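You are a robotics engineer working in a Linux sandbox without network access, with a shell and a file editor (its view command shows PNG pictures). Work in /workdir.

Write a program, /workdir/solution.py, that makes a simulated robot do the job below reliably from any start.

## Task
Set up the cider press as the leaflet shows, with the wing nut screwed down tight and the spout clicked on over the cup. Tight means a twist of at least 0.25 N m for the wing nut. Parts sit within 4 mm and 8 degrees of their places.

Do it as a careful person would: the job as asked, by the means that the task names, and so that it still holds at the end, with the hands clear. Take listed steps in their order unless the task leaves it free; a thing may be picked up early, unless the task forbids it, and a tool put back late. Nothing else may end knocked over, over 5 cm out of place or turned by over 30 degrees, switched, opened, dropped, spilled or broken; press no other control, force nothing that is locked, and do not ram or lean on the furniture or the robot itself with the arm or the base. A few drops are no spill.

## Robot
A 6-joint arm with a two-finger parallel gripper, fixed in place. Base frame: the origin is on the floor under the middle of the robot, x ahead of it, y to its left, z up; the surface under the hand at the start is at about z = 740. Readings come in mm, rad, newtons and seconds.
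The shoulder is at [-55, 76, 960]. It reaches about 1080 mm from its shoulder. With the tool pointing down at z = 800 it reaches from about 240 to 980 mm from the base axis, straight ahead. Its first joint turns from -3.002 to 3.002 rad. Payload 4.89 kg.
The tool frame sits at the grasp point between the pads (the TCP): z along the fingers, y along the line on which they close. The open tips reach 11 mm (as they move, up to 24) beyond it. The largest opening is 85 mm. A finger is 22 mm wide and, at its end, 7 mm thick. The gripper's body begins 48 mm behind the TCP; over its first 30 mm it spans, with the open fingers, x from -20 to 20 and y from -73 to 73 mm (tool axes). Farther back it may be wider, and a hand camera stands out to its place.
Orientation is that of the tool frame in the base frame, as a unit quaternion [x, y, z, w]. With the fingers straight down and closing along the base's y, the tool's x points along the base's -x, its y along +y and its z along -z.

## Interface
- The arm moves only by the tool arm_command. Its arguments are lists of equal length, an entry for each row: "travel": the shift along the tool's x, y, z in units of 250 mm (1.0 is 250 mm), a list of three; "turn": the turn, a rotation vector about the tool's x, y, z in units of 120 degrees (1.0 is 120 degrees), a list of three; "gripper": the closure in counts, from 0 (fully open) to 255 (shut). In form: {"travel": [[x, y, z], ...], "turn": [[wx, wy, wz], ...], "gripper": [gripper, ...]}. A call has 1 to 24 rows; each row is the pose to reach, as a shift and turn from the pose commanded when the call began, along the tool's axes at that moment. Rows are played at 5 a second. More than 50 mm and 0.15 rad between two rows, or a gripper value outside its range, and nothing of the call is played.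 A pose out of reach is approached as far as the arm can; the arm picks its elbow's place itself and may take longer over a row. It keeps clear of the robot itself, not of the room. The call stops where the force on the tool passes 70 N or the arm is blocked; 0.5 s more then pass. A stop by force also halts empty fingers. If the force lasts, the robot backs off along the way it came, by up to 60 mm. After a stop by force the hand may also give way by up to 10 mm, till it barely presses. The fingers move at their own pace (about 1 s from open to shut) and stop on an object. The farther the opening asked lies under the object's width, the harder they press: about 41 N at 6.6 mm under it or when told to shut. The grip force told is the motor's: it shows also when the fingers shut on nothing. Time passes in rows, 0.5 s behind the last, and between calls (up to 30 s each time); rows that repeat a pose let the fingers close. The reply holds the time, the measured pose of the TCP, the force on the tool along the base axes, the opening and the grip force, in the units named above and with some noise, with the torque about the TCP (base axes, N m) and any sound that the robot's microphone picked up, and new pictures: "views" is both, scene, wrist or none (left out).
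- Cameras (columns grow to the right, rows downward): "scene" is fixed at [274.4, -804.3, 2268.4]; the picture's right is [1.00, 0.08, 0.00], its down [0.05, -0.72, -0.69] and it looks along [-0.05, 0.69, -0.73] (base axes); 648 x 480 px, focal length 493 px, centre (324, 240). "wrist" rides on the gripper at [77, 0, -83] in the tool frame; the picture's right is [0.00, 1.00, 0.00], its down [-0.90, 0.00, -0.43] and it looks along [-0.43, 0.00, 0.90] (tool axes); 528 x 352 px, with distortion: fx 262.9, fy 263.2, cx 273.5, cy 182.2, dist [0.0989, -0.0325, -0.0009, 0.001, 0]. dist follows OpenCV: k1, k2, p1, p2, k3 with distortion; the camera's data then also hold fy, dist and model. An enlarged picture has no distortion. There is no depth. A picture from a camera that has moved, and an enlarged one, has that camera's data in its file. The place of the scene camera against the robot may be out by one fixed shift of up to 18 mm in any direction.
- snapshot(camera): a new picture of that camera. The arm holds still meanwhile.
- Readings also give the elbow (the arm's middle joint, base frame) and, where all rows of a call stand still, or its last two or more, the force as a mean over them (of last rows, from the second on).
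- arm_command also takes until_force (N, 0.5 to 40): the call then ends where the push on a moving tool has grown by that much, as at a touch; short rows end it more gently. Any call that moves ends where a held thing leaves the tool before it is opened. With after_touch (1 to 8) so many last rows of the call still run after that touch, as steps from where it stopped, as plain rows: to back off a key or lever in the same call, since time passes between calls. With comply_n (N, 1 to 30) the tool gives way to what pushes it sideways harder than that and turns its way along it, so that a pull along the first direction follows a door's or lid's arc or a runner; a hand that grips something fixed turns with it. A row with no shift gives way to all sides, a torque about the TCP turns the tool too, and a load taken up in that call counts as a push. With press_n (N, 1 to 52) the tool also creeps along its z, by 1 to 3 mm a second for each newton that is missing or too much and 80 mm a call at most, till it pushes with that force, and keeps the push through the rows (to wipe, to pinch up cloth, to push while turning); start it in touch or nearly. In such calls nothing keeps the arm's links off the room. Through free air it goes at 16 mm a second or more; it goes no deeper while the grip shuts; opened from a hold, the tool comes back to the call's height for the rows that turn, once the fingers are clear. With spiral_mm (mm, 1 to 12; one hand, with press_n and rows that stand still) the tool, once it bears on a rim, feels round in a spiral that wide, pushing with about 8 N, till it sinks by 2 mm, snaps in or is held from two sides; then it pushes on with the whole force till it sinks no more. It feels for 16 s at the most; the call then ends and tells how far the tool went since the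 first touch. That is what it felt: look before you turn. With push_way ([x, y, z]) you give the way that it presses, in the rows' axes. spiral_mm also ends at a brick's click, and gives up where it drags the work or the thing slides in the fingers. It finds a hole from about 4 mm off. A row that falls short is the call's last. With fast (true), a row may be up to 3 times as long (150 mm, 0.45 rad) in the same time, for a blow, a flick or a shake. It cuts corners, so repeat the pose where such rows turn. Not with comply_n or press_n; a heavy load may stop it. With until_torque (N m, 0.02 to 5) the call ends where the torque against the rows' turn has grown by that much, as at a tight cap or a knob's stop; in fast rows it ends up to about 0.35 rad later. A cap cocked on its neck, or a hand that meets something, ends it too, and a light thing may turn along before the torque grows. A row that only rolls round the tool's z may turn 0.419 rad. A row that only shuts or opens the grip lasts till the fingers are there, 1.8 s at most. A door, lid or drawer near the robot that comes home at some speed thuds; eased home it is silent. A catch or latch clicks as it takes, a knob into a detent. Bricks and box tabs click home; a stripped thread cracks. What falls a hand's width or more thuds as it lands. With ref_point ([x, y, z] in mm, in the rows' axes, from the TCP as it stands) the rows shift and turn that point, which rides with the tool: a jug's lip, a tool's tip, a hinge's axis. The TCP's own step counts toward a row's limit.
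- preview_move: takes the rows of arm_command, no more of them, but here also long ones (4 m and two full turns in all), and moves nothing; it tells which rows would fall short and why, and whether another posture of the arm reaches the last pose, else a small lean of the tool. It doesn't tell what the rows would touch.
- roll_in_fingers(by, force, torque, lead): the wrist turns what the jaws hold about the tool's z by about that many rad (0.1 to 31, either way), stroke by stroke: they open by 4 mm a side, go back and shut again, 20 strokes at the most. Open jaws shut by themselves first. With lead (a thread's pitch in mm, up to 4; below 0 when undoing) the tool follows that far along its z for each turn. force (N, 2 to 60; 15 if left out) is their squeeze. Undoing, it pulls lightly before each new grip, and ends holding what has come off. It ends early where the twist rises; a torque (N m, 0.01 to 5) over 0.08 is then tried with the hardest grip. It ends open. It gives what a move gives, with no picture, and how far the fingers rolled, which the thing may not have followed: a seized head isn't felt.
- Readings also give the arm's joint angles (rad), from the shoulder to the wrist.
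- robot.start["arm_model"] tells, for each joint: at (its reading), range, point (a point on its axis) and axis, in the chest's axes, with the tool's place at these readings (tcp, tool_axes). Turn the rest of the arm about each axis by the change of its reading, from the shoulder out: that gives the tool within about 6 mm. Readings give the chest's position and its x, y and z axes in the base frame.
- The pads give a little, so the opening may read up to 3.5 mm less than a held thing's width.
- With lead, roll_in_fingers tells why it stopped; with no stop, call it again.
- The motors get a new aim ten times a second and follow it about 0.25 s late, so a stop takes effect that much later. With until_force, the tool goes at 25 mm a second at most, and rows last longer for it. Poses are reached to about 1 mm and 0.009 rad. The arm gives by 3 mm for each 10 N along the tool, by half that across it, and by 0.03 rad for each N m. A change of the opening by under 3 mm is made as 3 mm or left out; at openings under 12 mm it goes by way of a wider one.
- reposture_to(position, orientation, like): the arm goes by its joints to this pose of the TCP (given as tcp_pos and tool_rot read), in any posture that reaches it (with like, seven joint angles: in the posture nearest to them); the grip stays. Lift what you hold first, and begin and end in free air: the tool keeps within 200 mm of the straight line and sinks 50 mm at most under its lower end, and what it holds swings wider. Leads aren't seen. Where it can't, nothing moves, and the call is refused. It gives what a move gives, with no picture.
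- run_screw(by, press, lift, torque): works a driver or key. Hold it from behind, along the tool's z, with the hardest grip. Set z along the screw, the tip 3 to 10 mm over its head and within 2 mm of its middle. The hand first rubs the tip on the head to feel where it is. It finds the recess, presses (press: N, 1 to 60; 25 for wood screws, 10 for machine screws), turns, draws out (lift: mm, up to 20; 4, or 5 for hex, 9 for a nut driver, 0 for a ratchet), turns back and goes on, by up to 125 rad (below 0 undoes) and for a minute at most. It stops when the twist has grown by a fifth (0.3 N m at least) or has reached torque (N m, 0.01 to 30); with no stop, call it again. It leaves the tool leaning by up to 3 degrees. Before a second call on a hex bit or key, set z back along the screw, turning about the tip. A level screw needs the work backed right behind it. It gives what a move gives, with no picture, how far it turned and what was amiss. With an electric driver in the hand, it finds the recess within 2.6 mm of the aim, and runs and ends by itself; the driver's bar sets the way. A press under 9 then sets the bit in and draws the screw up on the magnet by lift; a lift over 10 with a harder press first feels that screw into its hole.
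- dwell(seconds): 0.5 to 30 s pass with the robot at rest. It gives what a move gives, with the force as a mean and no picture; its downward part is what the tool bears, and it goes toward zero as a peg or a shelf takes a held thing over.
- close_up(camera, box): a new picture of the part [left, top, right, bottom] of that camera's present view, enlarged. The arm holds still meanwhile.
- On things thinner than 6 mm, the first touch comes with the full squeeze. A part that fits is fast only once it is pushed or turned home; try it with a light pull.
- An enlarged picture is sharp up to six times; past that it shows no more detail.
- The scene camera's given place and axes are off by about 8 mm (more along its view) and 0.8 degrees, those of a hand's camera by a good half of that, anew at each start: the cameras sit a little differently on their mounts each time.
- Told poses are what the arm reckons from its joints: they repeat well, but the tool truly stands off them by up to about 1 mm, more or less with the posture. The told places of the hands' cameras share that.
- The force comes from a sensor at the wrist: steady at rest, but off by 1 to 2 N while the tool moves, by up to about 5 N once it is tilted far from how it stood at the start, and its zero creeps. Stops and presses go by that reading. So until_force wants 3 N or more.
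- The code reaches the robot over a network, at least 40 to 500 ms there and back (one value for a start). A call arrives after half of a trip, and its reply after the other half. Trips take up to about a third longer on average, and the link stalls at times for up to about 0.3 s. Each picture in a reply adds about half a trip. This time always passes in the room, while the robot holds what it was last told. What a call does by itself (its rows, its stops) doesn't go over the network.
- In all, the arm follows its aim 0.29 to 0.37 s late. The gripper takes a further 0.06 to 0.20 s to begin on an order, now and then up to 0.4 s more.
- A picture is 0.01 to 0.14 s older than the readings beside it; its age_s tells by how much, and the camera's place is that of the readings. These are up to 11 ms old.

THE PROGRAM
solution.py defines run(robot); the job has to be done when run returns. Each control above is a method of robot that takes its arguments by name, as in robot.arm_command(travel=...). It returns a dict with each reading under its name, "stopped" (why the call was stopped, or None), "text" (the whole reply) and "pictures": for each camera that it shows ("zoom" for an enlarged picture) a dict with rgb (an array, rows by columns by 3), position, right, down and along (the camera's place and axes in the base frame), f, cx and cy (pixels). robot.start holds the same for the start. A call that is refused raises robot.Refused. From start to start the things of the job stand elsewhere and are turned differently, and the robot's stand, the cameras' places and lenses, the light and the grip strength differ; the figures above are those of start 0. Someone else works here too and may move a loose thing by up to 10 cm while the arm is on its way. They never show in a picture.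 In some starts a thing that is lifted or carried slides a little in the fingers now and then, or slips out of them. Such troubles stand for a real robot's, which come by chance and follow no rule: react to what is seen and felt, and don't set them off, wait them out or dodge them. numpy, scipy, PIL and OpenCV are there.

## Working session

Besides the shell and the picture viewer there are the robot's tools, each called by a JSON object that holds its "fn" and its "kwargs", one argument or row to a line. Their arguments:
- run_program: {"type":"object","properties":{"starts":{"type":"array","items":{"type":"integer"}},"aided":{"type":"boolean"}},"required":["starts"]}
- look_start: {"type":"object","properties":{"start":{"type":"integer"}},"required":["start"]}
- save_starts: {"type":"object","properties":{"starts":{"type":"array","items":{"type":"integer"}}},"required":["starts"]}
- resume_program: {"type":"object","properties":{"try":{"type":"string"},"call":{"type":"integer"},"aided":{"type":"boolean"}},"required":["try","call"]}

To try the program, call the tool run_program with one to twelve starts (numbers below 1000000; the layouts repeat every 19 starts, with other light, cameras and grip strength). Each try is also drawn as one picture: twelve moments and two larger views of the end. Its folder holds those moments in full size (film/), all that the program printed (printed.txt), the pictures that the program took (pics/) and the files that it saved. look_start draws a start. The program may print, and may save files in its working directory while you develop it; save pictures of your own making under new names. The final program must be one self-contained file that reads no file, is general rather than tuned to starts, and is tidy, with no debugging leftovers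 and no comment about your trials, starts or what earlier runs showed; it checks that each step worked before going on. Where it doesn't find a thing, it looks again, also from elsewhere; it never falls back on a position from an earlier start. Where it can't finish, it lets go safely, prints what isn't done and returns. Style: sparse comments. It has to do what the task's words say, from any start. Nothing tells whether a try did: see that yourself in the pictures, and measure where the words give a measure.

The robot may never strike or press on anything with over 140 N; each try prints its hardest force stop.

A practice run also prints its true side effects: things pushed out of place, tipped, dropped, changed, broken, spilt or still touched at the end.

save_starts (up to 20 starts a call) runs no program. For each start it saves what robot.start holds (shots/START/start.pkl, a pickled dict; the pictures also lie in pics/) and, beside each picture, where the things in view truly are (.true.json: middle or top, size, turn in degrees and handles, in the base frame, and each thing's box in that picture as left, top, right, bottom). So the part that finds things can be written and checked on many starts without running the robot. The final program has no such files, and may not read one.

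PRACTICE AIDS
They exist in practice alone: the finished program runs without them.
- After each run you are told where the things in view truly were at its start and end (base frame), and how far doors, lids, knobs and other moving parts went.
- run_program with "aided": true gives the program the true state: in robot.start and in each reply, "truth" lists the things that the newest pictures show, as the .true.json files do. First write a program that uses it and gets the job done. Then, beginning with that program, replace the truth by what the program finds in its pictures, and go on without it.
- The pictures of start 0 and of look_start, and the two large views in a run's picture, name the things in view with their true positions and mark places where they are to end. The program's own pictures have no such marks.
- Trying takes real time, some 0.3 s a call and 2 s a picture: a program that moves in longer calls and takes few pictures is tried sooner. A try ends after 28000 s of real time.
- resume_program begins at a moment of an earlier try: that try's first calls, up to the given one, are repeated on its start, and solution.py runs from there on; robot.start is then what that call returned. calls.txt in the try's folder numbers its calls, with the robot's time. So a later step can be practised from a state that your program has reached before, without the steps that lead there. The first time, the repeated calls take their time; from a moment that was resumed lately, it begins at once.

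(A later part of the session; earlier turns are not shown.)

```bash
cd /workdir; cat src/a_geom.py src/b_parts.py src/c_view.py
```

```text
"""Sets up the cider press: finds each part by fitting its outline in the hand camera's
pictures, plans a grip that is free at both ends, and seats the part by touch."""
import collections
import itertools

import cv2
import numpy as np
from scipy.spatial.transform import Rotation

X, Y, Z = np.eye(3)


# ---------------------------------------------------------------- poses

def turn(vector):
    return Rotation.from_rotvec(vector).as_matrix()


def about(axis, degrees):
    return turn(np.radians(degrees) * np.asarray(axis, float))


def rotvec(R):
    return Rotation.from_matrix(R).as_rotvec()


def pose(p=(0, 0, 0), R=np.eye(3)):
    T = np.eye(4)
    T[:3, :3], T[:3, 3] = R, p
    return T


def flat(x, y, z, heading=0.0):
    return pose((x, y, z), about(Z, heading))


def inv(T):
    return pose(-T[:3, :3].T @ T[:3, 3], T[:3, :3].T)


def put(T, points):
    return np.asarray(points, float) @ T[:3, :3].T + T[:3, 3]


def moved(T, shift):
    return pose(T[:3, 3] + shift, T[:3, :3])


def nudged(T, d):
    return pose(T[:3, 3] + d[:3], turn(d[3:]) @ T[:3, :3])


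def apart(T, U):
    """The nudge that takes U to T."""
    return np.r_[T[:3, 3] - U[:3, 3], rotvec(T[:3, :3] @ U[:3, :3].T)]


def lever(offset):
    """Turns a small nudge about one point into the same nudge about a point this far from it."""
    M = np.eye(6)
    M[:3, 3:] = np.cross(offset, np.eye(3))
    return M


def heading(T):
    return np.degrees(np.arctan2(T[1, 0], T[0, 0]))


def lean(T):
    return np.degrees(np.arccos(np.clip(T[2, 2], -1, 1)))


def wrap(angle, period=360.0):
    return (angle + period / 2) % period - period / 2


def norm(v):
    return np.linalg.norm(v, axis=-1)


def unit(v):
    return v / np.maximum(norm(v), 1e-12)[..., None]


# ---------------------------------------------------------------- shapes

def prism(outline, lo, hi, axes='xyz'):
    """An outline in the first two axes, drawn out from lo to hi along the third."""
    n = len(outline)
    v = np.array([(a, b, c) for c in (lo, hi) for a, b in outline], float)
    faces = [list(range(n))[::-1], list(range(n, 2 * n))]
    faces += [[i, (i + 1) % n, (i + 1) % n + n, i + n] for i in range(n)]
    return v[:, [axes.index(a) for a in 'xyz']], faces


def box(x0, x1, y0, y1, z0, z1):
    return prism([(x0, y0), (x1, y0), (x1, y1), (x0, y1)], z0, z1)


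def lathe(profile, n=32, span=None):
    """A closed (radius, height) profile swept round z, fully or over a span of degrees."""
    m = len(profile)
    a = np.radians(np.linspace(*span, n + 1) if span else np.arange(n) * 360 / n)
    v = np.array([(r * np.cos(t), r * np.sin(t), z) for t in a for r, z in profile])
    faces = [[i * m + j, (i + 1) % len(a) * m + j, (i + 1) % len(a) * m + (j + 1) % m, i * m + (j + 1) % m]
             for i in range(n) for j in range(m)]
    if span:
        faces += [list(range(m)), list(range(n * m, n * m + m))[::-1]]
    return v, faces


def placed(solid, T):
    return put(T, solid[0]), solid[1]


def both_ways(solid):
    return [solid, placed(solid, flat(0, 0, 0, 180))]


def mirrored(half):
    return list(half) + [(-a, b) for a, b in half[::-1]]


class Shape:
    """A union of closed solids, with what is needed to tell which edges a camera sees."""

    def __init__(self, *solids):
        self.solids = solids
        verts, faces = [], []
        for v, fs in solids:
            volume = sum(np.linalg.det(v[[f[0], f[i], f[i + 1]]]) for f in fs for i in range(1, len(f) - 1))
            faces += [[i + len(verts) for i in (f if volume > 0 else f[::-1])] for f in fs]
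            verts += list(v)
        self.v = v = np.array(verts)
        fan = np.array([(k, f[0], f[i], f[i + 1]) for k, f in enumerate(faces) for i in range(1, len(f) - 1)])
        self.owner, self.tris = fan[:, 0], fan[:, 1:]
        a, b, c = v[self.tris].transpose(1, 0, 2)
        area = np.cross(b - a, c - a)
        total = np.zeros((len(faces), 3))
        np.add.at(total, self.owner, area)
        self.normals = unit(total)
        self.anchors = v[[f[0] for f in faces]]
        self.signs = np.sign(np.sum(area * self.normals[self.owner], 1))
        sides = {}
        for k, f in enumerate(faces):
            for i, j in zip(f, f[1:] + f[:1]):
                sides.setdefault((min(i, j), max(i, j)), []).append(k)
        self.edges, self.sides = np.array(list(sides)), np.array(list(sides.values()))
        self.sharp = np.sum(self.normals[self.sides[:, 0]] * self.normals[self.sides[:, 1]], 1) < 0.85
        self.middle = (v.min(0) + v.max(0)) / 2
        self.radius = norm(v - self.middle).max()
        self.clouds = {}

    def facing(self, eye):
        return np.sum(self.normals * (eye - self.anchors), 1) > 0

    def hides(self, eye, points, slack=0.5):
        use = self.facing(eye)[self.owner]
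        a, b, c = (self.v[self.tris[use]] - eye).transpose(1, 0, 2)
        sign = self.signs[use]
        d = points - eye
        d = (d * (1 - slack / norm(d))[:, None]).astype(np.float32)
        hit = np.ones((len(d), len(a)), bool)
        for p, q in ((a, b), (b, c), (c, a)):
            hit &= d @ (np.cross(p, q) * sign[:, None]).T.astype(np.float32) < 0
        n = self.normals[self.owner[use]]
        hit &= d @ n.T.astype(np.float32) < np.sum(n * a, 1)
        return hit @ sign > 0.5

    def outline(self, eye, spacing):
        """Points on the edges seen from eye, as (edge, share of its length)."""
        front = self.facing(eye)[self.sides]
        edge = np.flatnonzero((front[:, 0] != front[:, 1]) | (front[:, 0] & self.sharp))
        a, b = self.v[self.edges[edge]].transpose(1, 0, 2)
        length = norm(np.cross(b - a, unit(a - eye))) + 1e-9
        ends = np.cumsum(length)
        at = np.arange(spacing / 2, ends[-1], spacing)
        i = np.searchsorted(ends, at)
        edge, share = edge[i], 1 - (ends[i] - at) / length[i]
        seen = ~self.hides(eye, self.on(edge, share)[0])
        return edge[seen], share[seen]

    def on(self, edge, share):
        a, b = self.v[self.edges[edge]].transpose(1, 0, 2)
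        return a + (b - a) * share[:, None], unit(b - a)

    def cloud(self, step=2.5):
        """Points all over the surface."""
        if step not in self.clouds:
            points = []
            for i, j in self.edges:
                n = int(norm(self.v[i] - self.v[j]) / step) + 2
                points.append(np.linspace(self.v[i], self.v[j], n))
            for k in np.flatnonzero(self.normals[:, 2] > 0.9):
                corners = self.v[self.tris[self.owner == k]]
                lo, hi = corners.min((0, 1)), corners.max((0, 1))
                grid = np.mgrid[lo[0]:hi[0]:2 * step, lo[1]:hi[1]:2 * step].reshape(2, -1).T
                count = np.zeros(len(grid))
                for tri, sign in zip(corners[:, :, :2], self.signs[self.owner == k]):
                    e, d = np.roll(tri, -1, 0) - tri, grid[:, None] - tri
                    count += sign * np.all(sign * (e[:, 0] * d[..., 1] - e[:, 1] * d[..., 0]) > 0, 1)
                grid = grid[count > 0.5]
                points.append(np.c_[grid, np.full(len(grid), (lo[2] + hi[2]) / 2)])
            points = np.vstack(points)
            self.clouds[step] = points[np.unique(np.round(points / step * 1.5), axis=0, return_index=True)[1]]
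        return self.clouds[step]


# ---------------------------------------------------------------- the press and its parts (mm)

def notched(length, top):
    return [(13, top), (14, top - 4), (34, top - 4), (35.1, top), (length, top)]


def hubbed(radius, thickness, hub):
    return Shape(lathe([(7.7, 0), (radius, 0), (radius, thickness), (hub, thickness), (hub, 20), (8.7, 20), (7.7, 19)], 32))


def tray_shape(a, b):
    def ring(inset):
        r = 18 - inset
        return [(sx * (a - 18) + r * np.cos(t), sy * (b - 18) + r * np.sin(t))
                for k, (sx, sy) in enumerate(((1, 1), (-1, 1), (-1, -1), (1, -1)))
                for t in np.radians(90 * k + np.linspace(0, 90, 5))]
    rings = [[(x, y, z) for x, y in ring(inset)] for inset, z in ((3, 0), (0, 10), (2, 14), (6, 14), (10, 6))]
    n = len(rings[0])
    faces = [[k * n + i, k * n + (i + 1) % n, (k + 1) * n + (i + 1) % n, (k + 1) * n + i] for k in range(4) for i in range(n)]
    return Shape((np.vstack(rings), faces + [list(range(n))[::-1], list(range(4 * n, 5 * n))]))


POST_TOP = 223.4
RING_Y = -124.2
ARC = np.radians(np.linspace(9, 171, 19))
TUB = Shape(*[placed(box(54.1, 59.9, -7.7, 7.7, 0, 75), flat(0, 0, 0, 18 * i)) for i in range(20)],
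            lathe([(12, 1), (54.1, 1), (54.1, 56.3), (12, 56.3)], 20))
LUGS = Shape(*both_ways(box(44.6, 54.1, -7, 7, 56, 72.2)), *both_ways(box(59.9, 74, -6.1, 6.1, 2.8, 19.6)))
SHAPES = {
    'stand': Shape(
        box(-90, 90, -158, 90, 0, 13),
        lathe([(78, 67), (82.3, 67), (82.3, 83.1), (78, 83.1)], 30, (-78.75, 258.75)),
        lathe([(0.01, 62), (80.6, 62), (80.6, 67.1), (0.01, 67.1)]),
        lathe([(0.01, 67), (7, 67), (7, 218.8), (4.55, POST_TOP), (0.01, POST_TOP)], 16),
        placed(lathe([(23, 13), (28.2, 13), (28.2, 17.3), (24.2, 17.3), (23, 15.5)], 24), flat(0, RING_Y, 0)),
        prism(mirrored([(17.9, 57.8), (17.9, 77.4), (14.95, 77.4), (14.95, 63.2)]), -94.2, -79, 'xzy'),
        *[solid for k in (1, -1) for solid in both_ways(
            prism([(13.1 * k, 67), (13.1 * k, 83), (9.5 * k, 83), (7.15 * k, 79), (7.15 * k, 67)], 66, 78, 'yzx'))]),
    'drain plate': hubbed(62.4, 4, 10.5),
    'basket': Shape(*TUB.solids, *LUGS.solids),
    'half board': Shape(
        prism(52.5 * np.c_[np.cos(ARC), np.sin(ARC)], 0, 13.6),
        prism(mirrored(notched(40.25, 28) + [(40.25, 13.6)]), 14.9, 33.05, 'xzy')),
    'block': Shape(prism(mirrored(notched(41.15, 22) + [(x, 22 - z) for x, z in notched(41.15, 22)[::-1]]),
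                         -9.08, 9.08, 'xzy')),
    'pressure plate': hubbed(33.1, 7, 14.05),
    'wing nut': Shape(
        lathe([(7.4, 0), (14.15, 0), (14.15, 20), (8.5, 20), (7.4, 18.9)], 24),
        *both_ways(prism([(12.5, 2.4), (34.8, 13), (37.2, 26), (26.1, 29), (12.5, 20)], -3.55, 3.55, 'xzy'))),
    'cup': Shape(lathe([(0.01, 0), (22, 0), (22, 7.4), (26.6, 16.5), (27.6, 31), (27.65, 40), (24.5, 40),
                        (19.1, 4.9), (0.01, 4.9)], 28)),
    'spout': Shape(prism(mirrored([(6.1, -17.4), (14, -9.4), (14, 18)]), 0, 3.1),
                   box(11.1, 14, -1.9, 17, 3.1, 24), box(-14, -11.1, -1.9, 17, 3.1, 24)),
    'tray': tray_shape(145, 135),
}
# The turn after which a thing looks the same again; 0 for round ones.
PERIOD = {'stand': 360, 'drain plate': 0, 'basket': 180, 'half board': 360, 'block': 180, 'pressure plate': 0,
          'wing nut': 180, 'cup': 0, 'spout': 360, 'tray': 180}


# ---------------------------------------------------------------- pictures

BINS = 12


def edge_maps(image):
    """For each of BINS directions, how surely an edge of that direction passes through each pixel."""
    gx, gy = (cv2.Sobel(image, cv2.CV_32F, *d, scale=1 / 8) for d in ((1, 0), (0, 1)))
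    a, b = np.sum(gx * gx - gy * gy, 2), np.sum(2 * gx * gy, 2)
    power = np.hypot(a, b) + 1e-9
    size = np.sqrt(power)
    ridge = np.clip(1.6 * size / (cv2.dilate(size, np.ones((5, 5))) + 1e-6) - 0.45, 0, 1)
    strength = np.clip((size - 0.012) / 0.07, 0, 1) ** 0.5 * ridge
    angles = np.arange(BINS) * 2 * np.pi / BINS
    return [(200 * strength * np.maximum((a * np.cos(t) + b * np.sin(t)) / power, 0) ** 3).astype(np.uint8) for t in angles]


def bin_of(ways):
    return np.round((np.arctan2(ways[:, 1], ways[:, 0]) / np.pi + 0.5) * BINS).astype(int) % BINS


class View:
    """A picture without distortion; told is the camera's pose as the robot gives it."""

    def __init__(self, picture):
        self.told = pose(picture['position'], np.column_stack([picture[k] for k in ('right', 'down', 'along')]))
        self.told[:3, :3] = Rotation.from_matrix(self.told[:3, :3]).as_matrix()
        self.f = np.array([picture['f'], picture.get('fy', picture['f'])], float)
        self.c = np.array([picture['cx'], picture['cy']], float) - 0.5
        rgb = np.ascontiguousarray(picture['rgb'])
        if np.any(picture.get('dist', 0)):
            K = np.array([[self.f[0], 0, self.c[0]], [0, self.f[1], self.c[1]], [0, 0, 1]])
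            rgb = cv2.undistort(rgb, K, np.array(picture['dist'], float))
        self.rgb = rgb
        self.size = np.array(rgb.shape[1::-1])
        self.tone = np.log(cv2.GaussianBlur(rgb.astype(np.float32), (0, 0), 0.8) + 25)
        self.maps, self.blockers = {}, []
        self.correct(np.eye(4))

    def correct(self, mount):
        self.T = self.told @ mount
        self.eye = self.T[:3, 3]

    def local(self, points):
        return (points - self.eye) @ self.T[:3, :3]

    def pixel(self, points):
        q = self.local(points)
        return q[..., :2] / np.maximum(q[..., 2:], 1.0) * self.f + self.c

    def ground(self, pixels, z):
        xy = (np.asarray(pixels, float) - self.c) / self.f
        d = np.concatenate([xy, np.ones_like(xy[..., :1])], -1) @ self.T[:3, :3].T
        return self.eye + d * (z - self.eye[2]) / d[..., 2:]

    def inside(self, pixels, margin=3):
        return np.all((pixels > margin) & (pixels < self.size - 1 - margin), -1)

    def scale(self, point):
        """Pixels to the millimetre there."""
        return self.f[0] / max(self.local(point)[2], 30.0)

    def edges(self, width):
        """The edge maps, smeared over this many pixels and with an empty border."""
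        if width not in self.maps:
            if width == 0:
                self.maps[0] = edge_maps(self.tone)
            else:
                disc = cv2.getStructuringElement(cv2.MORPH_ELLIPSE, (2 * width - 1, 2 * width - 1))
                maps = [cv2.GaussianBlur(cv2.dilate(m, disc), (0, 0), 0.6 * width) for m in self.edges(0)]
                self.maps[width] = np.pad(maps, ((0, 0), (1, 1), (1, 1)))
        return self.maps[width]

    def sample(self, image, pixels):
        return cv2.remap(image, pixels.astype(np.float32), None, cv2.INTER_LINEAR, borderMode=cv2.BORDER_REPLICATE)


class Trace:
    """The visible edge points of a posed shape in one view, and the picture's edges beside them."""

    def __init__(self, view, shape, T, blockers=(), count=350):
        self.view = view
        eye = put(inv(T), view.eye)
        spacing = max(2.5 / view.scale(put(T, shape.middle)), shape.radius * 12 / count)
        edge, share = shape.outline(eye, spacing)
        world = put(T, shape.on(edge, share)[0])
        seen = view.inside(view.pixel(world), 6) & (view.local(world)[:, 2] > 20)
        for other, U in (*view.blockers, *blockers):
            seen[seen] = ~other.hides(put(inv(U), view.eye), put(inv(U), world[seen]))
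        self.edge, self.share = edge[seen], share[seen]
        self.points, self.ways = shape.on(self.edge, self.share)
        self.shown = seen.mean() if len(seen) else 0.0

    def match(self, T, reach):
        """For each point: the offset in pixels to the likeliest edge within reach, and its strength."""
        view = self.view
        self.world = put(T, self.points)
        self.at = view.pixel(self.world)
        way = unit(view.pixel(put(T, self.points + 0.2 * self.ways)) - self.at)
        self.across = way[:, ::-1] * [1, -1]
        k = int(np.ceil(reach)) + 3
        steps = np.arange(-k, k + 1.0)
        line = self.at[:, None] + steps[:, None] * self.across[:, None]
        rows = [view.sample(view.tone, line + s * way[:, None]) for s in (-2, 0, 2)]
        band = sum(rows) / 3
        slope = norm(band[:, 2:] - band[:, :-2]) / 2
        slope -= 0.5 * norm(rows[2] - rows[0])[:, 1:-1] / 4
        mid, left, right = slope[:, 1:-1], slope[:, :-2], slope[:, 2:]
        offset = steps[2:-2] + 0.5 * (right - left) / np.maximum(2 * mid - left - right, 1e-6)
        peak = (mid >= left) & (mid > right) & (np.abs(offset) <= reach + 0.5)
        strength = np.where(peak, np.clip((mid - 0.008) / 0.06, 0, None) ** 0.5, 0)
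        merit = np.minimum(strength, 1.6) * np.exp(-0.5 * (np.where(peak, offset, 0) / (0.6 * reach + 0.3)) ** 2)
        best = merit.argmax(1)
        i = np.arange(len(best))
        self.strength = np.minimum(strength[i, best], 1) * view.inside(self.at)
        self.offset = np.where(self.strength > 0, offset[i, best], 0)

    def weights(self, width):
        return self.strength / (1 + (self.offset / width) ** 2) ** 2

    def slopes(self):
        """How the offset across each edge changes with a shift of its point, in base axes."""
        q = self.view.local(self.world)
        g = self.across * self.view.f / q[:, 2:]
        return np.c_[g, -np.sum(g * q[:, :2], 1) / q[:, 2]] @ self.view.T[:3, :3].T
```

```bash
cd /workdir; cat src/d_fit.py src/e_arm.py src/e_hand.py
```

```text
def agreement(trace, T):
    """For each point of a trace, how well an edge in the picture bears it out (0 to 1)."""
    width = max(0.8, 0.3 * trace.view.scale(T[:3, 3]))
    trace.match(T, 2 * width)
    return trace.strength * np.exp(-0.5 * (trace.offset / width) ** 2)


def traces_of(shape, T, views, blockers, count):
    return [t for t in (Trace(view, shape, T, blockers, count) for view in views) if len(t.points) > 12]


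def search(traces, T, spread, size):
    """The best pose near T, out of a swarm that is drawn together round by round."""
    random = np.random.default_rng(0)
    tables = []
    for t in traces:
        t.match(T, 1)
        use = np.linspace(0, len(t.at) - 1, min(len(t.at), 220 // len(traces) + 30)).astype(int)
        flow = [t.view.pixel(put(nudged(T, 0.01 * d), t.points[use])) - t.at[use] for d in spread.T]
        tables.append((t.view, t.at[use] + 1.5, bin_of(t.across[use, ::-1] * [-1, 1]), np.float32(flow) * 100))
    scale = np.mean([t.view.scale(T[:3, 3]) for t in traces])
    effect = np.mean([np.sqrt(np.mean(flow ** 2, (1, 2))) for *_, flow in tables], 0) + 1e-9
    swarm = random.normal(size=(6000, 6)).astype(np.float32)
    swarm[0] = 0
    for share in (1, 0.7, 0.5, 0.35, 0.25):
        width = int(np.clip(round(share * scale * np.clip(size / 25, 1.2, 2.5)), 1, 9))
        merit = -0.004 * np.sum(swarm ** 2, 1)
        for view, at, bins, flow in tables:
            i, j = (np.clip((at[:, k] + swarm @ flow[..., k]).astype(int), 0, view.size[k] + 1) for k in (0, 1))
            merit += view.edges(width)[bins, j, i].mean(1) / 200 / len(tables)
        best = swarm[np.argsort(-merit)[:80]]
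        jitter = random.normal(size=(2000, 6)) * np.minimum(0.5, 0.6 * width / effect)
        swarm = np.vstack([best, np.repeat(best, 25, 0) + jitter]).astype(np.float32)
    return nudged(T, spread @ best[0])


def fit(shape, belief, views, doubt, frame=None, blockers=(), count=350):
    """Moves a shape onto the edges in the views. doubt: how far it may be from the belief, in mm along
    and degrees about the frame's axes. Returns the pose and how well the pictures bear it out."""
    frame = pose(belief[:3, 3]) if frame is None else frame
    spread = lever(belief[:3, 3] - frame[:3, 3]) @ np.kron(np.eye(2), frame[:3, :3])
    spread = spread * np.maximum(np.r_[doubt[:3], np.radians(doubt[3:])], 1e-4)
    prior = np.linalg.inv(spread @ spread.T)
    traces = traces_of(shape, belief, views, blockers, count)
    if not traces:
        return belief, 0.0
    T = search(traces, belief, spread, shape.radius)
    traces = traces_of(shape, T, views, blockers, count)
    if not traces:
        return T, 0.0
    for reach in (1.5, 1.5, 1.2, 1, 0.8, 0.8, 0.6, 0.6):
        A = prior.copy()
        b = -prior @ apart(T, belief)
        for t in traces:
            pixels = max(1.5, reach * t.view.scale(T[:3, 3]))
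            t.match(T, pixels)
            g = t.slopes()
            J = np.c_[g, np.cross(t.world - T[:3, 3], g)]
            w = t.weights(max(0.8, pixels / 2)) * min(1, 80 / len(g)) / max(1, pixels / 3) ** 2
            A += J.T @ (J * w[:, None])
            b += J.T @ (w * t.offset)
        T = nudged(T, np.linalg.solve(A, b))
    return T, float(np.concatenate([agreement(t, T) for t in traces]).mean())


def by_lugs(T, views, blockers):
    """The basket's staves look the same after a turn by any number of them; its lugs tell how it stands."""
    def merit(U):
        return sum(np.sum(agreement(t, U) - 0.3) for t in traces_of(LUGS, U, views, [(TUB, U), *blockers], 700))

    note('lugs', [round(merit(T @ flat(0, 0, 0, a))) for a in range(0, 180, 18)])
    return max((T @ flat(0, 0, 0, a) for a in range(0, 180, 18)), key=merit)


class Plan:
    """A view redrawn as seen from straight above, level by level, as maps of edge direction.
    The edges of known things count less."""

    def __init__(self, view, z, cell, around=None, extent=900, known=()):
        self.view, self.z, self.cell, self.maps = view, z, cell, {}
        self.weight = np.ones(view.tone.shape[:2], np.float32)
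        for shape, T in known:
            width = max(2, round(1.5 * view.scale(T[:3, 3])))
            for i, j in view.pixel(put(T, Trace(view, shape, T, count=3000).points)):
                cv2.circle(self.weight, (round(i), round(j)), width, 0.4, -1)
        w, h = view.size
        corners = view.ground([(0, 0), (w, 0), (w, h), (0, h)], z)[:, :2]
        middle = view.ground((w / 2, h / 2), z) if around is None else np.r_[around[:2], z]
        self.lo = np.maximum(corners.min(0), middle[:2] - extent)
        hi = np.maximum(np.minimum(corners.max(0), middle[:2] + extent), self.lo + 4 * cell)
        self.grid = np.stack(np.meshgrid(*[np.arange(a, b, cell) for a, b in zip(self.lo, hi)]), -1)
        blur = 0.4 * cell * view.scale(middle)
        self.tone = cv2.GaussianBlur(view.tone, (0, 0), blur) if blur > 0.8 else view.tone

    def edges(self, level):
        if level not in self.maps:
            at = self.view.pixel(np.dstack([self.grid, np.full(self.grid.shape[:2], self.z + level)]))
            maps = edge_maps(self.view.sample(self.tone, at))
            weight = self.view.sample(self.weight, at) * self.view.inside(at)
            self.maps[level] = [cv2.dilate((m * weight).astype(np.uint8), np.ones((3, 3))) for m in maps]
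        return self.maps[level]

    def candidates(self, shape, period, count, rest=np.eye(4)):
        """The best places for a shape that stands at this height, by its edges as seen from above."""
        eye = put(inv(rest), put(rest, shape.middle) + [0.3, 0.2, 3000])
        points, ways = shape.on(*shape.outline(eye, max(2 * self.cell, shape.radius / 14)))
        points, ways = put(rest, points), ways @ rest[:3, :3].T
        keep = np.flatnonzero(np.abs(ways[:, 2]) < 0.7)
        keep = keep[np.linspace(0, len(keep) - 1, min(len(keep), 160)).astype(int)]
        points, ways = points[keep], ways[keep]
        middle = put(rest, shape.middle) * [1, 1, 0]
        points = points - middle
        pad = int(norm(points[:, :2]).max() / self.cell) + 2
        levels = (np.round(points[:, 2] / 4) * 4).astype(int)
        maps = {k: [np.pad(m, pad) for m in self.edges(k)] for k in set(levels)}
        h, w = self.grid.shape[:2]
        best, best_heading = np.zeros((h, w), np.uint16), np.zeros((h, w))
        for angle in np.linspace(0, period, max(1, int(np.radians(period) * pad / 2.5)), endpoint=False):
            R = about(Z, angle)
            cells = np.round(points @ R.T / self.cell).astype(int) + pad
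            total = np.zeros((h, w), np.uint16)
            for (i, j, _), level, k in zip(cells, levels, bin_of(ways @ R.T)):
                total += maps[level][k][j:j + h, i:i + w]
            best_heading[total > best] = angle
            np.maximum(best, total, out=best)
        smooth = cv2.GaussianBlur(best.astype(np.float32), (0, 0), 0.7) + best
        found = []
        for _ in range(count):
            j, i = np.unravel_index(smooth.argmax(), smooth.shape)
            T = flat(*self.grid[j, i], self.z, best_heading[j, i]) @ pose(-middle) @ rest
            found.append((T, best[j, i] / 200 / len(points)))
            cv2.circle(smooth, (int(i), int(j)), max(3, pad // 4), 0, -1)
        return found


def fit_mount(shape, T, views, mount):
    """Finds how the camera really sits on the hand, and the pose of a level shape seen in all views."""
    sigma = np.r_[[1e3, 1e3, 5], [1e-5, 1e-5, 10], [6] * 3, np.radians([0.6] * 3)]
    marks = [(view, seen, shape.v[::max(1, len(shape.v) // 60)]) for view, seen in views]
    start = T

    def step(rows):
        nonlocal T, mount
        A = np.diag(sigma ** -2.0)
        b = -A @ np.r_[T[:3, 3] - start[:3, 3], 0, 0, 0, mount[:3, 3], rotvec(mount[:3, :3])]
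        for view, world, g, offset, w in rows:
            local = g @ view.T[:3, :3]
            J = np.c_[g, np.cross(world - T[:3, 3], g), -local, -np.cross(view.local(world), local)]
            A += J.T @ (J * w[:, None])
            b += J.T @ (w * offset)
        d = np.linalg.solve(A, b)
        T, mount = nudged(T, d[:6]), mount @ pose(d[6:9], turn(d[9:]))
        for view, _ in views:
            view.correct(mount)

    local = [view.local(put(seen, points)) for view, seen, points in marks]
    for _ in range(4):
        rows = []
        for (view, _, points), q in zip(marks, local):
            world = put(T, points)
            miss = q - view.local(world)
            for k, weight in enumerate((1, 1, 0.3)):
                g = np.tile(view.T[:3, k], (len(world), 1))
                rows.append((view, world, g, miss[:, k], np.full(len(world), 0.1 * weight)))
        step(rows)
    traces = [Trace(view, shape, T, count=700) for view, _ in views]
    for reach in (2, 2, 1.5, 1.5, 1, 1, 1, 0.8, 0.8, 0.8):
        rows = []
        for t in traces:
            pixels = max(1.5, reach * t.view.scale(T[:3, 3]))
            t.match(T, pixels)
            rows.append((t.view, t.world, t.slopes(), t.offset, t.weights(max(0.8, pixels / 2)) * 80 / len(t.world)))
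        step(rows)
    return T, mount, [float(agreement(t, T).mean()) for t in traces]


# ---------------------------------------------------------------- arm

KNUCKLE = 65.0
# Leaning farther than this to the forearm's side, the hand meets the arm.
FOLDED = -np.sin(np.radians(53))
# Turned beyond the one angle, the upper arm may lean back by the other before it meets the robot's mast.
MAST_TURN, MAST_LEAN = 0.52, 0.26
JITTER = np.diag([0.45] * 3 + [0.004] * 3) ** 2


class Trouble(Exception):
    """The job can't go on."""


class Slip(Exception):
    """The held part has left the fingers."""


class Askew(Exception):
    """The held part had turned in the fingers and was put back."""


def upright(bearing, tilt=0.0, toward=None):
    """The tool pointing down with its camera looking along bearing, the tips leaning out by tilt."""
    way = bearing if toward is None else toward
    return about(about(Z, way) @ -Y, tilt) @ about(Z, bearing) @ np.diag([-1.0, 1, -1])


def counts(width):
    return int(np.clip(round((85.3 - width) / 0.337), 0, 255))


class Arm:
    def __init__(self, robot):
        self.robot = robot
        start = robot.start
        model = start['arm_model']
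        p = np.array(model['point']) + start['chest position']
        tcp = np.array(model['tcp']) + start['chest position']
        side, along = np.array(model['axis'][1]), np.array(model['tool_axes'][2])
        self.base = p[0]
        self.hand = (tcp - p[5]) @ along
        self.offset = (p[5] - p[0]) @ side
        self.link = abs((tcp - p[4]) @ np.array(model['axis'][5]))
        self.upper, self.fore = norm(np.cross(p[3] - p[1], side)), norm(np.cross(p[4] - p[3], side))
        self.roll_limit = model['range'][6][1] - 0.06
        self.read(start)
        self.aim, self.doubt, self.grip = self.T, JITTER, counts(self.width)
        told = View(start['pictures']['wrist'])
        self.lens = inv(self.T) @ told.told
        self.focal, self.centre, self.frame = told.f, told.c + 0.5, told.size
        self.mount, self.holds = np.eye(4), None

    def read(self, reply):
        self.T = pose(reply['tcp_pos'], Rotation.from_quat(reply['tool_rot']).as_matrix())
        self.force, self.moment = np.array(reply['force']), np.array(reply['moment'])
        self.width, self.squeeze = reply['gripper_width'], reply['grip_force']
        self.stopped, self.text = reply['stopped'], reply['text']
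        return reply

    def wrist(self, p, z):
        w = p - self.hand * z - self.base
        q = np.arctan2(w[1], w[0]) - np.arcsin(min(1.0, self.offset / norm(w[:2])))
        side = np.array([-np.sin(q), np.cos(q), 0])
        return w, side, unit(np.cross(z, side))

    def knuckles(self, T):
        """The middles of the two wrist housings."""
        w, _, out = self.wrist(T[:3, 3], T[:3, 2])
        return self.base + [w, w - self.link * out]

    def roll(self, T):
        out = self.wrist(T[:3, 3], T[:3, 2])[2]
        return np.arctan2(T[:3, 1] @ out, T[:3, 1] @ np.cross(out, T[:3, 2]))

    def spare(self, T):
        """How much reach is left at this pose; below zero where the arm can't take it."""
        w, side, out = self.wrist(T[:3, 3], T[:3, 2])
        if abs(self.roll(T)) > self.roll_limit or T[:3, 2] @ side < FOLDED:
            return -100.0
        ahead = np.cross(side, Z)
        x, z = np.array([ahead, Z]) @ (w - self.link * out)
        span = np.hypot(x, z)
        back = np.arccos(min(1, (self.upper ** 2 + span ** 2 - self.fore ** 2) / (2 * self.upper * span))) - np.arctan2(x, z)
        to_mast = (MAST_LEAN - back) * self.upper if np.arctan2(ahead[1], ahead[0]) > MAST_TURN else np.inf
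        return min(self.upper + self.fore - 8 - span, span - 230, to_mast)

    def within_reach(self, T):
        """The pose, drawn in toward the base or out from it as far as the arm needs."""
        way = unit((T[:3, 3] - self.base) * [1, 1, 0]) * (-1 if norm(T[:2, 3]) > 600 else 1)
        shifts = (moved(T, way * d) for d in range(0, 240, 3))
        return T if abs(self.roll(T)) > self.roll_limit else next((U for U in shifts if self.spare(U) > 0), T)

    def between(self, A, B, step=45.0, free=False, turning=0.13):
        """Rows from A to B. The hand turns about the vertical, the way round that the wrist allows."""
        D = B[:3, :3] @ A[:3, :3].T
        twist = np.arctan2(D[1, 0] - D[0, 1], D[0, 0] + D[1, 1])
        swing = rotvec(D @ turn(-twist * Z))
        if abs(twist) > 0.3:
            allowed = np.arctan2(*B[1::-1, 3]) - np.arctan2(*A[1::-1, 3]) + self.roll(A) - self.roll(B)
            twist = allowed + wrap(twist - allowed, 2 * np.pi)
        shift = B[:3, 3] - A[:3, 3]
        n = int(max(norm(shift) / step, (abs(twist) + norm(swing)) / turning) * (5 if free else 1)) + 1
        poses = [pose(A[:3, 3] + shift * s, turn(swing * s) @ turn(twist * s * Z) @ A[:3, :3])
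                 for s in np.arange(1, n) / n] + [B]
        if not free:
            return poses
        poses = [self.within_reach(T) for T in poses[:-1]] + [B]
        rows = [A]
        for T, ahead in zip(poses, poses[1:]):
            D = inv(rows[-1]) @ ahead
            if norm(D[:3, 3]) > step or norm(rotvec(D[:3, :3])) > turning:
                rows.append(T)
        return rows[1:] + [B]

    def follow(self, rows, in_air):
        """Keeps track of the commanded pose, which the tool meets only to about a millimetre."""
        before, self.aim = self.aim, rows[-1]
        if self.stopped:
            fine = [T for A, B in zip([before] + rows, rows) for T in self.between(A, B, 0.1, turning=0.002)]
            self.aim = min(fine, key=lambda T: norm(apart(self.T, T) * [1, 1, 1, 100, 100, 100]))
            self.doubt = self.doubt + np.outer(*[apart(rows[-1], before) / (len(fine) + 1) * 5] * 2)
        carried = lever(self.aim[:3, 3] - before[:3, 3])
        self.doubt = carried @ self.doubt @ carried.T + JITTER / 100
        miss = apart(self.T, self.aim)
        if (in_air or self.stopped) and (norm(miss[:3]) > 4 or norm(miss[3:]) > 0.04):
            self.aim, self.doubt = self.T, JITTER
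        elif in_air:
            gain = self.doubt @ np.linalg.inv(self.doubt + JITTER)
            self.aim, self.doubt = nudged(self.aim, gain @ miss), self.doubt - gain @ self.doubt

    def play(self, poses, in_air=False, **options):
        while poses:
            steps = [inv(self.aim) @ T for T in poses[:24]]
            steps = list(itertools.takewhile(lambda D: norm(rotvec(D[:3, :3])) < 1.7, steps))
            rows, poses = poses[:len(steps)], poses[len(steps):]
            self.read(self.robot.arm_command(
                travel=[(D[:3, 3] / 250).tolist() for D in steps],
                turn=[(rotvec(D[:3, :3]) / np.radians(120)).tolist() for D in steps],
                gripper=[self.grip] * len(steps), **options))
            self.follow(rows, in_air and not self.stopped)
            if self.holds and (self.width < self.holds - 5 or 'left the tool' in self.text):
                self.holds = None
                raise Slip
            if self.stopped or (poses and norm(apart(self.aim, rows[-1]) * [1, 1, 1, 300, 300, 300]) > 4):
                return False
        return True

    def go(self, *targets, step=45.0, free=False, **options):
        rows, last = [], self.aim
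        for T in targets:
            rows += self.between(last, T, step, free)
            last = T
        return self.play(rows + [last], in_air=free or not options, **options)

    def lift(self, height, step=25.0):
        self.go(self.within_reach(moved(self.aim, height * Z)), step=step)

    def nudge(self, shift):
        self.play([moved(self.aim, shift)] * 2)

    def jaws(self, width):
        self.grip, self.holds = counts(width), None
        self.play([self.aim])

    def grasp(self, width, leeway=0.0):
        """Shuts on something of this width. Returns whether it is there."""
        self.jaws(width - 12 - leeway)
        if max(1.5, width - 4 - leeway) < self.width < width + 2.5 + leeway and self.squeeze > 5:
            self.holds = self.width
        return bool(self.holds)

    def look(self, points=None, margin=0.0):
        """An enlarged picture from the hand's camera that takes in these points."""
        lo, hi = np.zeros(2), self.frame.astype(float)
        if points is not None:
            q = put(inv(self.T @ self.lens @ self.mount), points)
            q[:, 2] = np.maximum(q[:, 2], 30)
            at = q[:, :2] / q[:, 2:] * self.focal + self.centre
            pad = margin * self.focal[0] / np.median(q[:, 2])
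            a, b = np.clip(at.min(0) - pad, lo, hi), np.clip(at.max(0) + pad, lo, hi)
            half = self.frame / 2 * np.clip(((b - a) / self.frame).max(), 1 / 6, 1)
            middle = np.clip((a + b) / 2, half, hi - half)
            lo, hi = middle - half, middle + half
        reply = self.robot.close_up(camera='wrist', box=[float(v) for v in (*lo, *hi)])
        view = View(reply['pictures']['zoom'])
        # The camera's told place may be shifted against the tool's; only its axes are taken as told.
        view.told[:3, 3] = self.T[:3, 3] + view.told[:3, :3] @ self.lens[:3, :3].T @ self.lens[:3, 3]
        view.correct(self.mount)
        return view

    def aimed(self, point, R, distance, below=0.0):
        """The tool's pose that has the point this far from the camera, and so many degrees under its axis."""
        ray = self.lens[:3, :3] @ about(X, -below) @ Z
        return pose(point - R @ (self.lens[:3, 3] + distance * ray), R)



# ---------------------------------------------------------------- hand

STEEPEST = np.cos(np.radians(65))


def tip_reach(width):
    """How far the fingertips stand beyond the TCP at this opening."""
    return np.sqrt(57.5 ** 2 - (37 - (85.4 - min(width, 85.4)) / 2) ** 2) - 33


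def finger_boxes(width):
    e, y = tip_reach(width), width / 2
    one = [(-11, 11, y, y + 7, e - 38, e), (-7.5, 7.5, y, y + 13.5, e - 40, e - 6),
           (-15, 15, y, y + 34, e - 55, e - 39), (-20, 20, min(y, 12), y + 22, -50, e - 43),
           (-15, 15, y, min(y + 46, 75), -50, e - 53)]
    return one + [(a, b, -d, -c, f, g) for a, b, c, d, f, g in one]


BODY = [(-20, 20, -73, 73, -95, -48), (-55, -30, -17, 17, -125, -85),
        (64, 90, -15, 15, -115, -84), (76, 100, -15, 15, -122, -95), (30, 80, -15, 15, -132, -104)]


def fingers_shape(width):
    return Shape(*[box(*b) for b in finger_boxes(width + 1)])


def hand_corners(T, width):
    boxes = finger_boxes(width) + BODY
    return put(T, [p for b in boxes for p in itertools.product(b[:2], b[2:4], b[4:])])


def clearance(T, width, points):
    """The least distance from the hand at pose T to these points."""
    q = put(inv(T), points).astype(np.float32)
    q = q[(np.abs(q[:, 0] - 20) < 100) & (np.abs(q[:, 1]) < 95) & (q[:, 2] < 45)]
    if not len(q):
        return 20.0
    least = np.maximum(norm(q[:, :2]) - np.where(q[:, 2] > -150, 39, 58), q[:, 2] + 92).min()
    boxes = np.float32(finger_boxes(width) + BODY)
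    out = np.maximum(boxes[:, None, ::2] - q, q - boxes[:, None, 1::2])
    return float(min(20, least, (norm(np.maximum(out, 0)) + np.minimum(out.max(2), 0)).min()))


def grip(centre, bearing, tilt, tip, width):
    """The tool's pose in a part's frame. The jaws close across bearing on that width, the pads' ends are
    centred over centre, and their lowest corner is at the height tip."""
    R = upright(bearing, tilt)
    end = np.array([*centre, tip + 11 * abs(np.sin(np.radians(tilt)))])
    return pose(end - tip_reach(width) * R[:, 2], R)


def grips(kind):
    """Ways to hold a part: (cost, tool pose in the part's frame, width held, least opening)."""
    ways = []

    def add(cost, centre, bearing, tilt, tip, width, gap):
        ways.append((cost, grip(centre, bearing, tilt, tip, width), width, width + gap))

    if kind == 'drain plate':
        add(0, (0, 0), 0, 33, 5.2, 21, 8)
    elif kind == 'basket':
        for side, tilt in itertools.product((1, -1), (-33, 33, -37, 37)):
            add(0.1 * (tilt > 0) + abs(tilt) / 40, (52.25, 7.5 * side * np.sign(tilt)), 90 * side, tilt, 60.6, 15.3, 7)
    elif kind in ('half board', 'block'):
        y, tip, along = (24, 15.2, 18) if kind == 'half board' else (0, 9.7, 24)
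        for side, bearing, tilt in itertools.product((1, -1), (0, 180), (18, 26, 34, 42)):
            low = (side > 0) == (bearing == 180)
            add(tilt / 40 + 0.5 * low, (side * along, y), bearing, tilt if low else -tilt, tip, 18.1, 5)
    elif kind == 'pressure plate':
        for tilt in (0, -12, 12, -24, 24, -36):
            add(abs(tilt) / 30, (0, 0), 0, tilt, 8.5, 28.1, 8)
    elif kind == 'wing nut':
        for tilt in (0, -12, 12, -24, 24):
            add(abs(tilt) / 6, (0, 0), 90, tilt, 14, 74.4, 10)
    elif kind == 'cup':
        for tilt in (0, 12, -12, 24, -24):
            add(abs(tilt) / 30, (0, 0), 0, tilt, 21, 55.2, 10)
    else:
        for bearing, tilt in ((90, 0), (90, 10), (-90, -10), (90, 20), (-90, -20)):
            add(abs(tilt) / 30, (0, 3), bearing, tilt, 15.7, 28, 8)
    return ways


def pinch(q, x, tip):
    """Where the jaws come to rest on points (in the tool's axes) with the pads at x and their ends at tip;
    None unless they meet faces that lie opposite each other."""
    def under(grown):
        return q[(np.abs(q[:, 0] - x) < 11 + grown) & (q[:, 2] < tip + grown)]

    held, sure, more = under(0), under(-2), under(3)
    if len(sure) < 4 or not 3 < np.ptp(sure[:, 1]) < 83 or np.ptp(more[:, 1]) > np.ptp(sure[:, 1]) + 2.2:
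        return None
    lo, hi = held[:, 1].min(), held[:, 1].max()
    a, b = held[held[:, 1] < lo + 0.6, ::2], held[held[:, 1] > hi - 0.6, ::2]
    skew = norm(np.maximum(0, np.maximum(a.min(0) - b.max(0), b.min(0) - a.max(0))))
    return (lo, hi) if skew < 0.2 * (hi - lo) and hi - lo < 83 else None


def loose_grips(kind, down):
    """Ways to close the jaws on a part that lies any way up: (cost, tool pose in its frame, width held)."""
    shape, level = SHAPES[kind], unit(np.cross(down, [0.6, 0.8, 0.01]))
    square = [X, Y] if PERIOD[kind] and kind != 'basket' else [about(Z, a) @ X for a in range(0, 180, 18)]
    axes = [(0, y) for y in square + [Z]] + [(1.5, about(down, a) @ level) for a in range(0, 180, 15)]
    for (cost, y), angle in itertools.product(axes, range(-60, 61, 10)):
        z = about(y, angle) @ unit(down - (down @ y) * y)
        if z @ down < STEEPEST:
            continue
        R = np.column_stack([np.cross(y, z), y, z])
        q, middle = shape.cloud() @ R, shape.middle @ R
        for walls in (q[q[:, 1] - middle[1] > 35], q[q[:, 1] - middle[1] < -35]) if kind == 'basket' else (q,):
            for x in middle[0] + np.array([0, -12, 12, -24, 24]):
                strip = walls[np.abs(walls[:, 0] - x) < 14]
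                for depth in (6, 10, 14, 19, 25, 31) if len(strip) else ():
                    tip = strip[:, 2].min() + depth
                    jaws = pinch(strip, x, tip)
                    for side in (0, 180) if jaws else ():
                        width = jaws[1] - jaws[0]
                        G = pose(R @ [x, sum(jaws) / 2, tip - tip_reach(width)], R @ about(Z, side))
                        yield cost + 0.5 * (width > 78) + abs(x - middle[0]) / 40 + 6 / depth, G, width


def way_up(T):
    """The direction nearest to the vertical in which the fingers slide off a part and keep it in view."""
    angle = np.clip(np.arctan2(T[2, 0], -T[2, 2]), -0.74, 0.74)
    return T[:3, :3] @ [np.sin(angle), 0, -np.cos(angle)]


def set_down_lean(shape, G, opening):
    """How to lean the tool so that a part held so meets the table first and as nearly upright as may be.
    Returns the cost of it and the tool's pose over a level floor at zero."""
    a, b = np.radians(np.mgrid[-64:65:4, -48:49:6].reshape(2, -1))
    down = np.c_[np.sin(a) * np.cos(b), np.sin(b), np.cos(a) * np.cos(b)]
    points = put(inv(G), shape.v)
    height = (points @ down.T).max(0)
    clear = (height - (hand_corners(np.eye(4), opening) @ down.T).max(0) > 1.5) & (down[:, 2] > STEEPEST)
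    left = np.degrees(np.arccos(np.clip(-down @ G[2, :3], -1, 1)))
    cost = np.where(clear, left / 15 + 2 * (left > 32) + np.arccos(down[:, 2]) ** 2, np.inf)
    best = cost.argmin()
    R = np.diag([-1.0, 1, -1]) @ turn(unit(np.cross(down[best], Z)) * np.arccos(down[best, 2]))
    return cost[best], pose(Z * height[best] - R @ put(inv(G), shape.middle) * [1, 1, 0], R)
```

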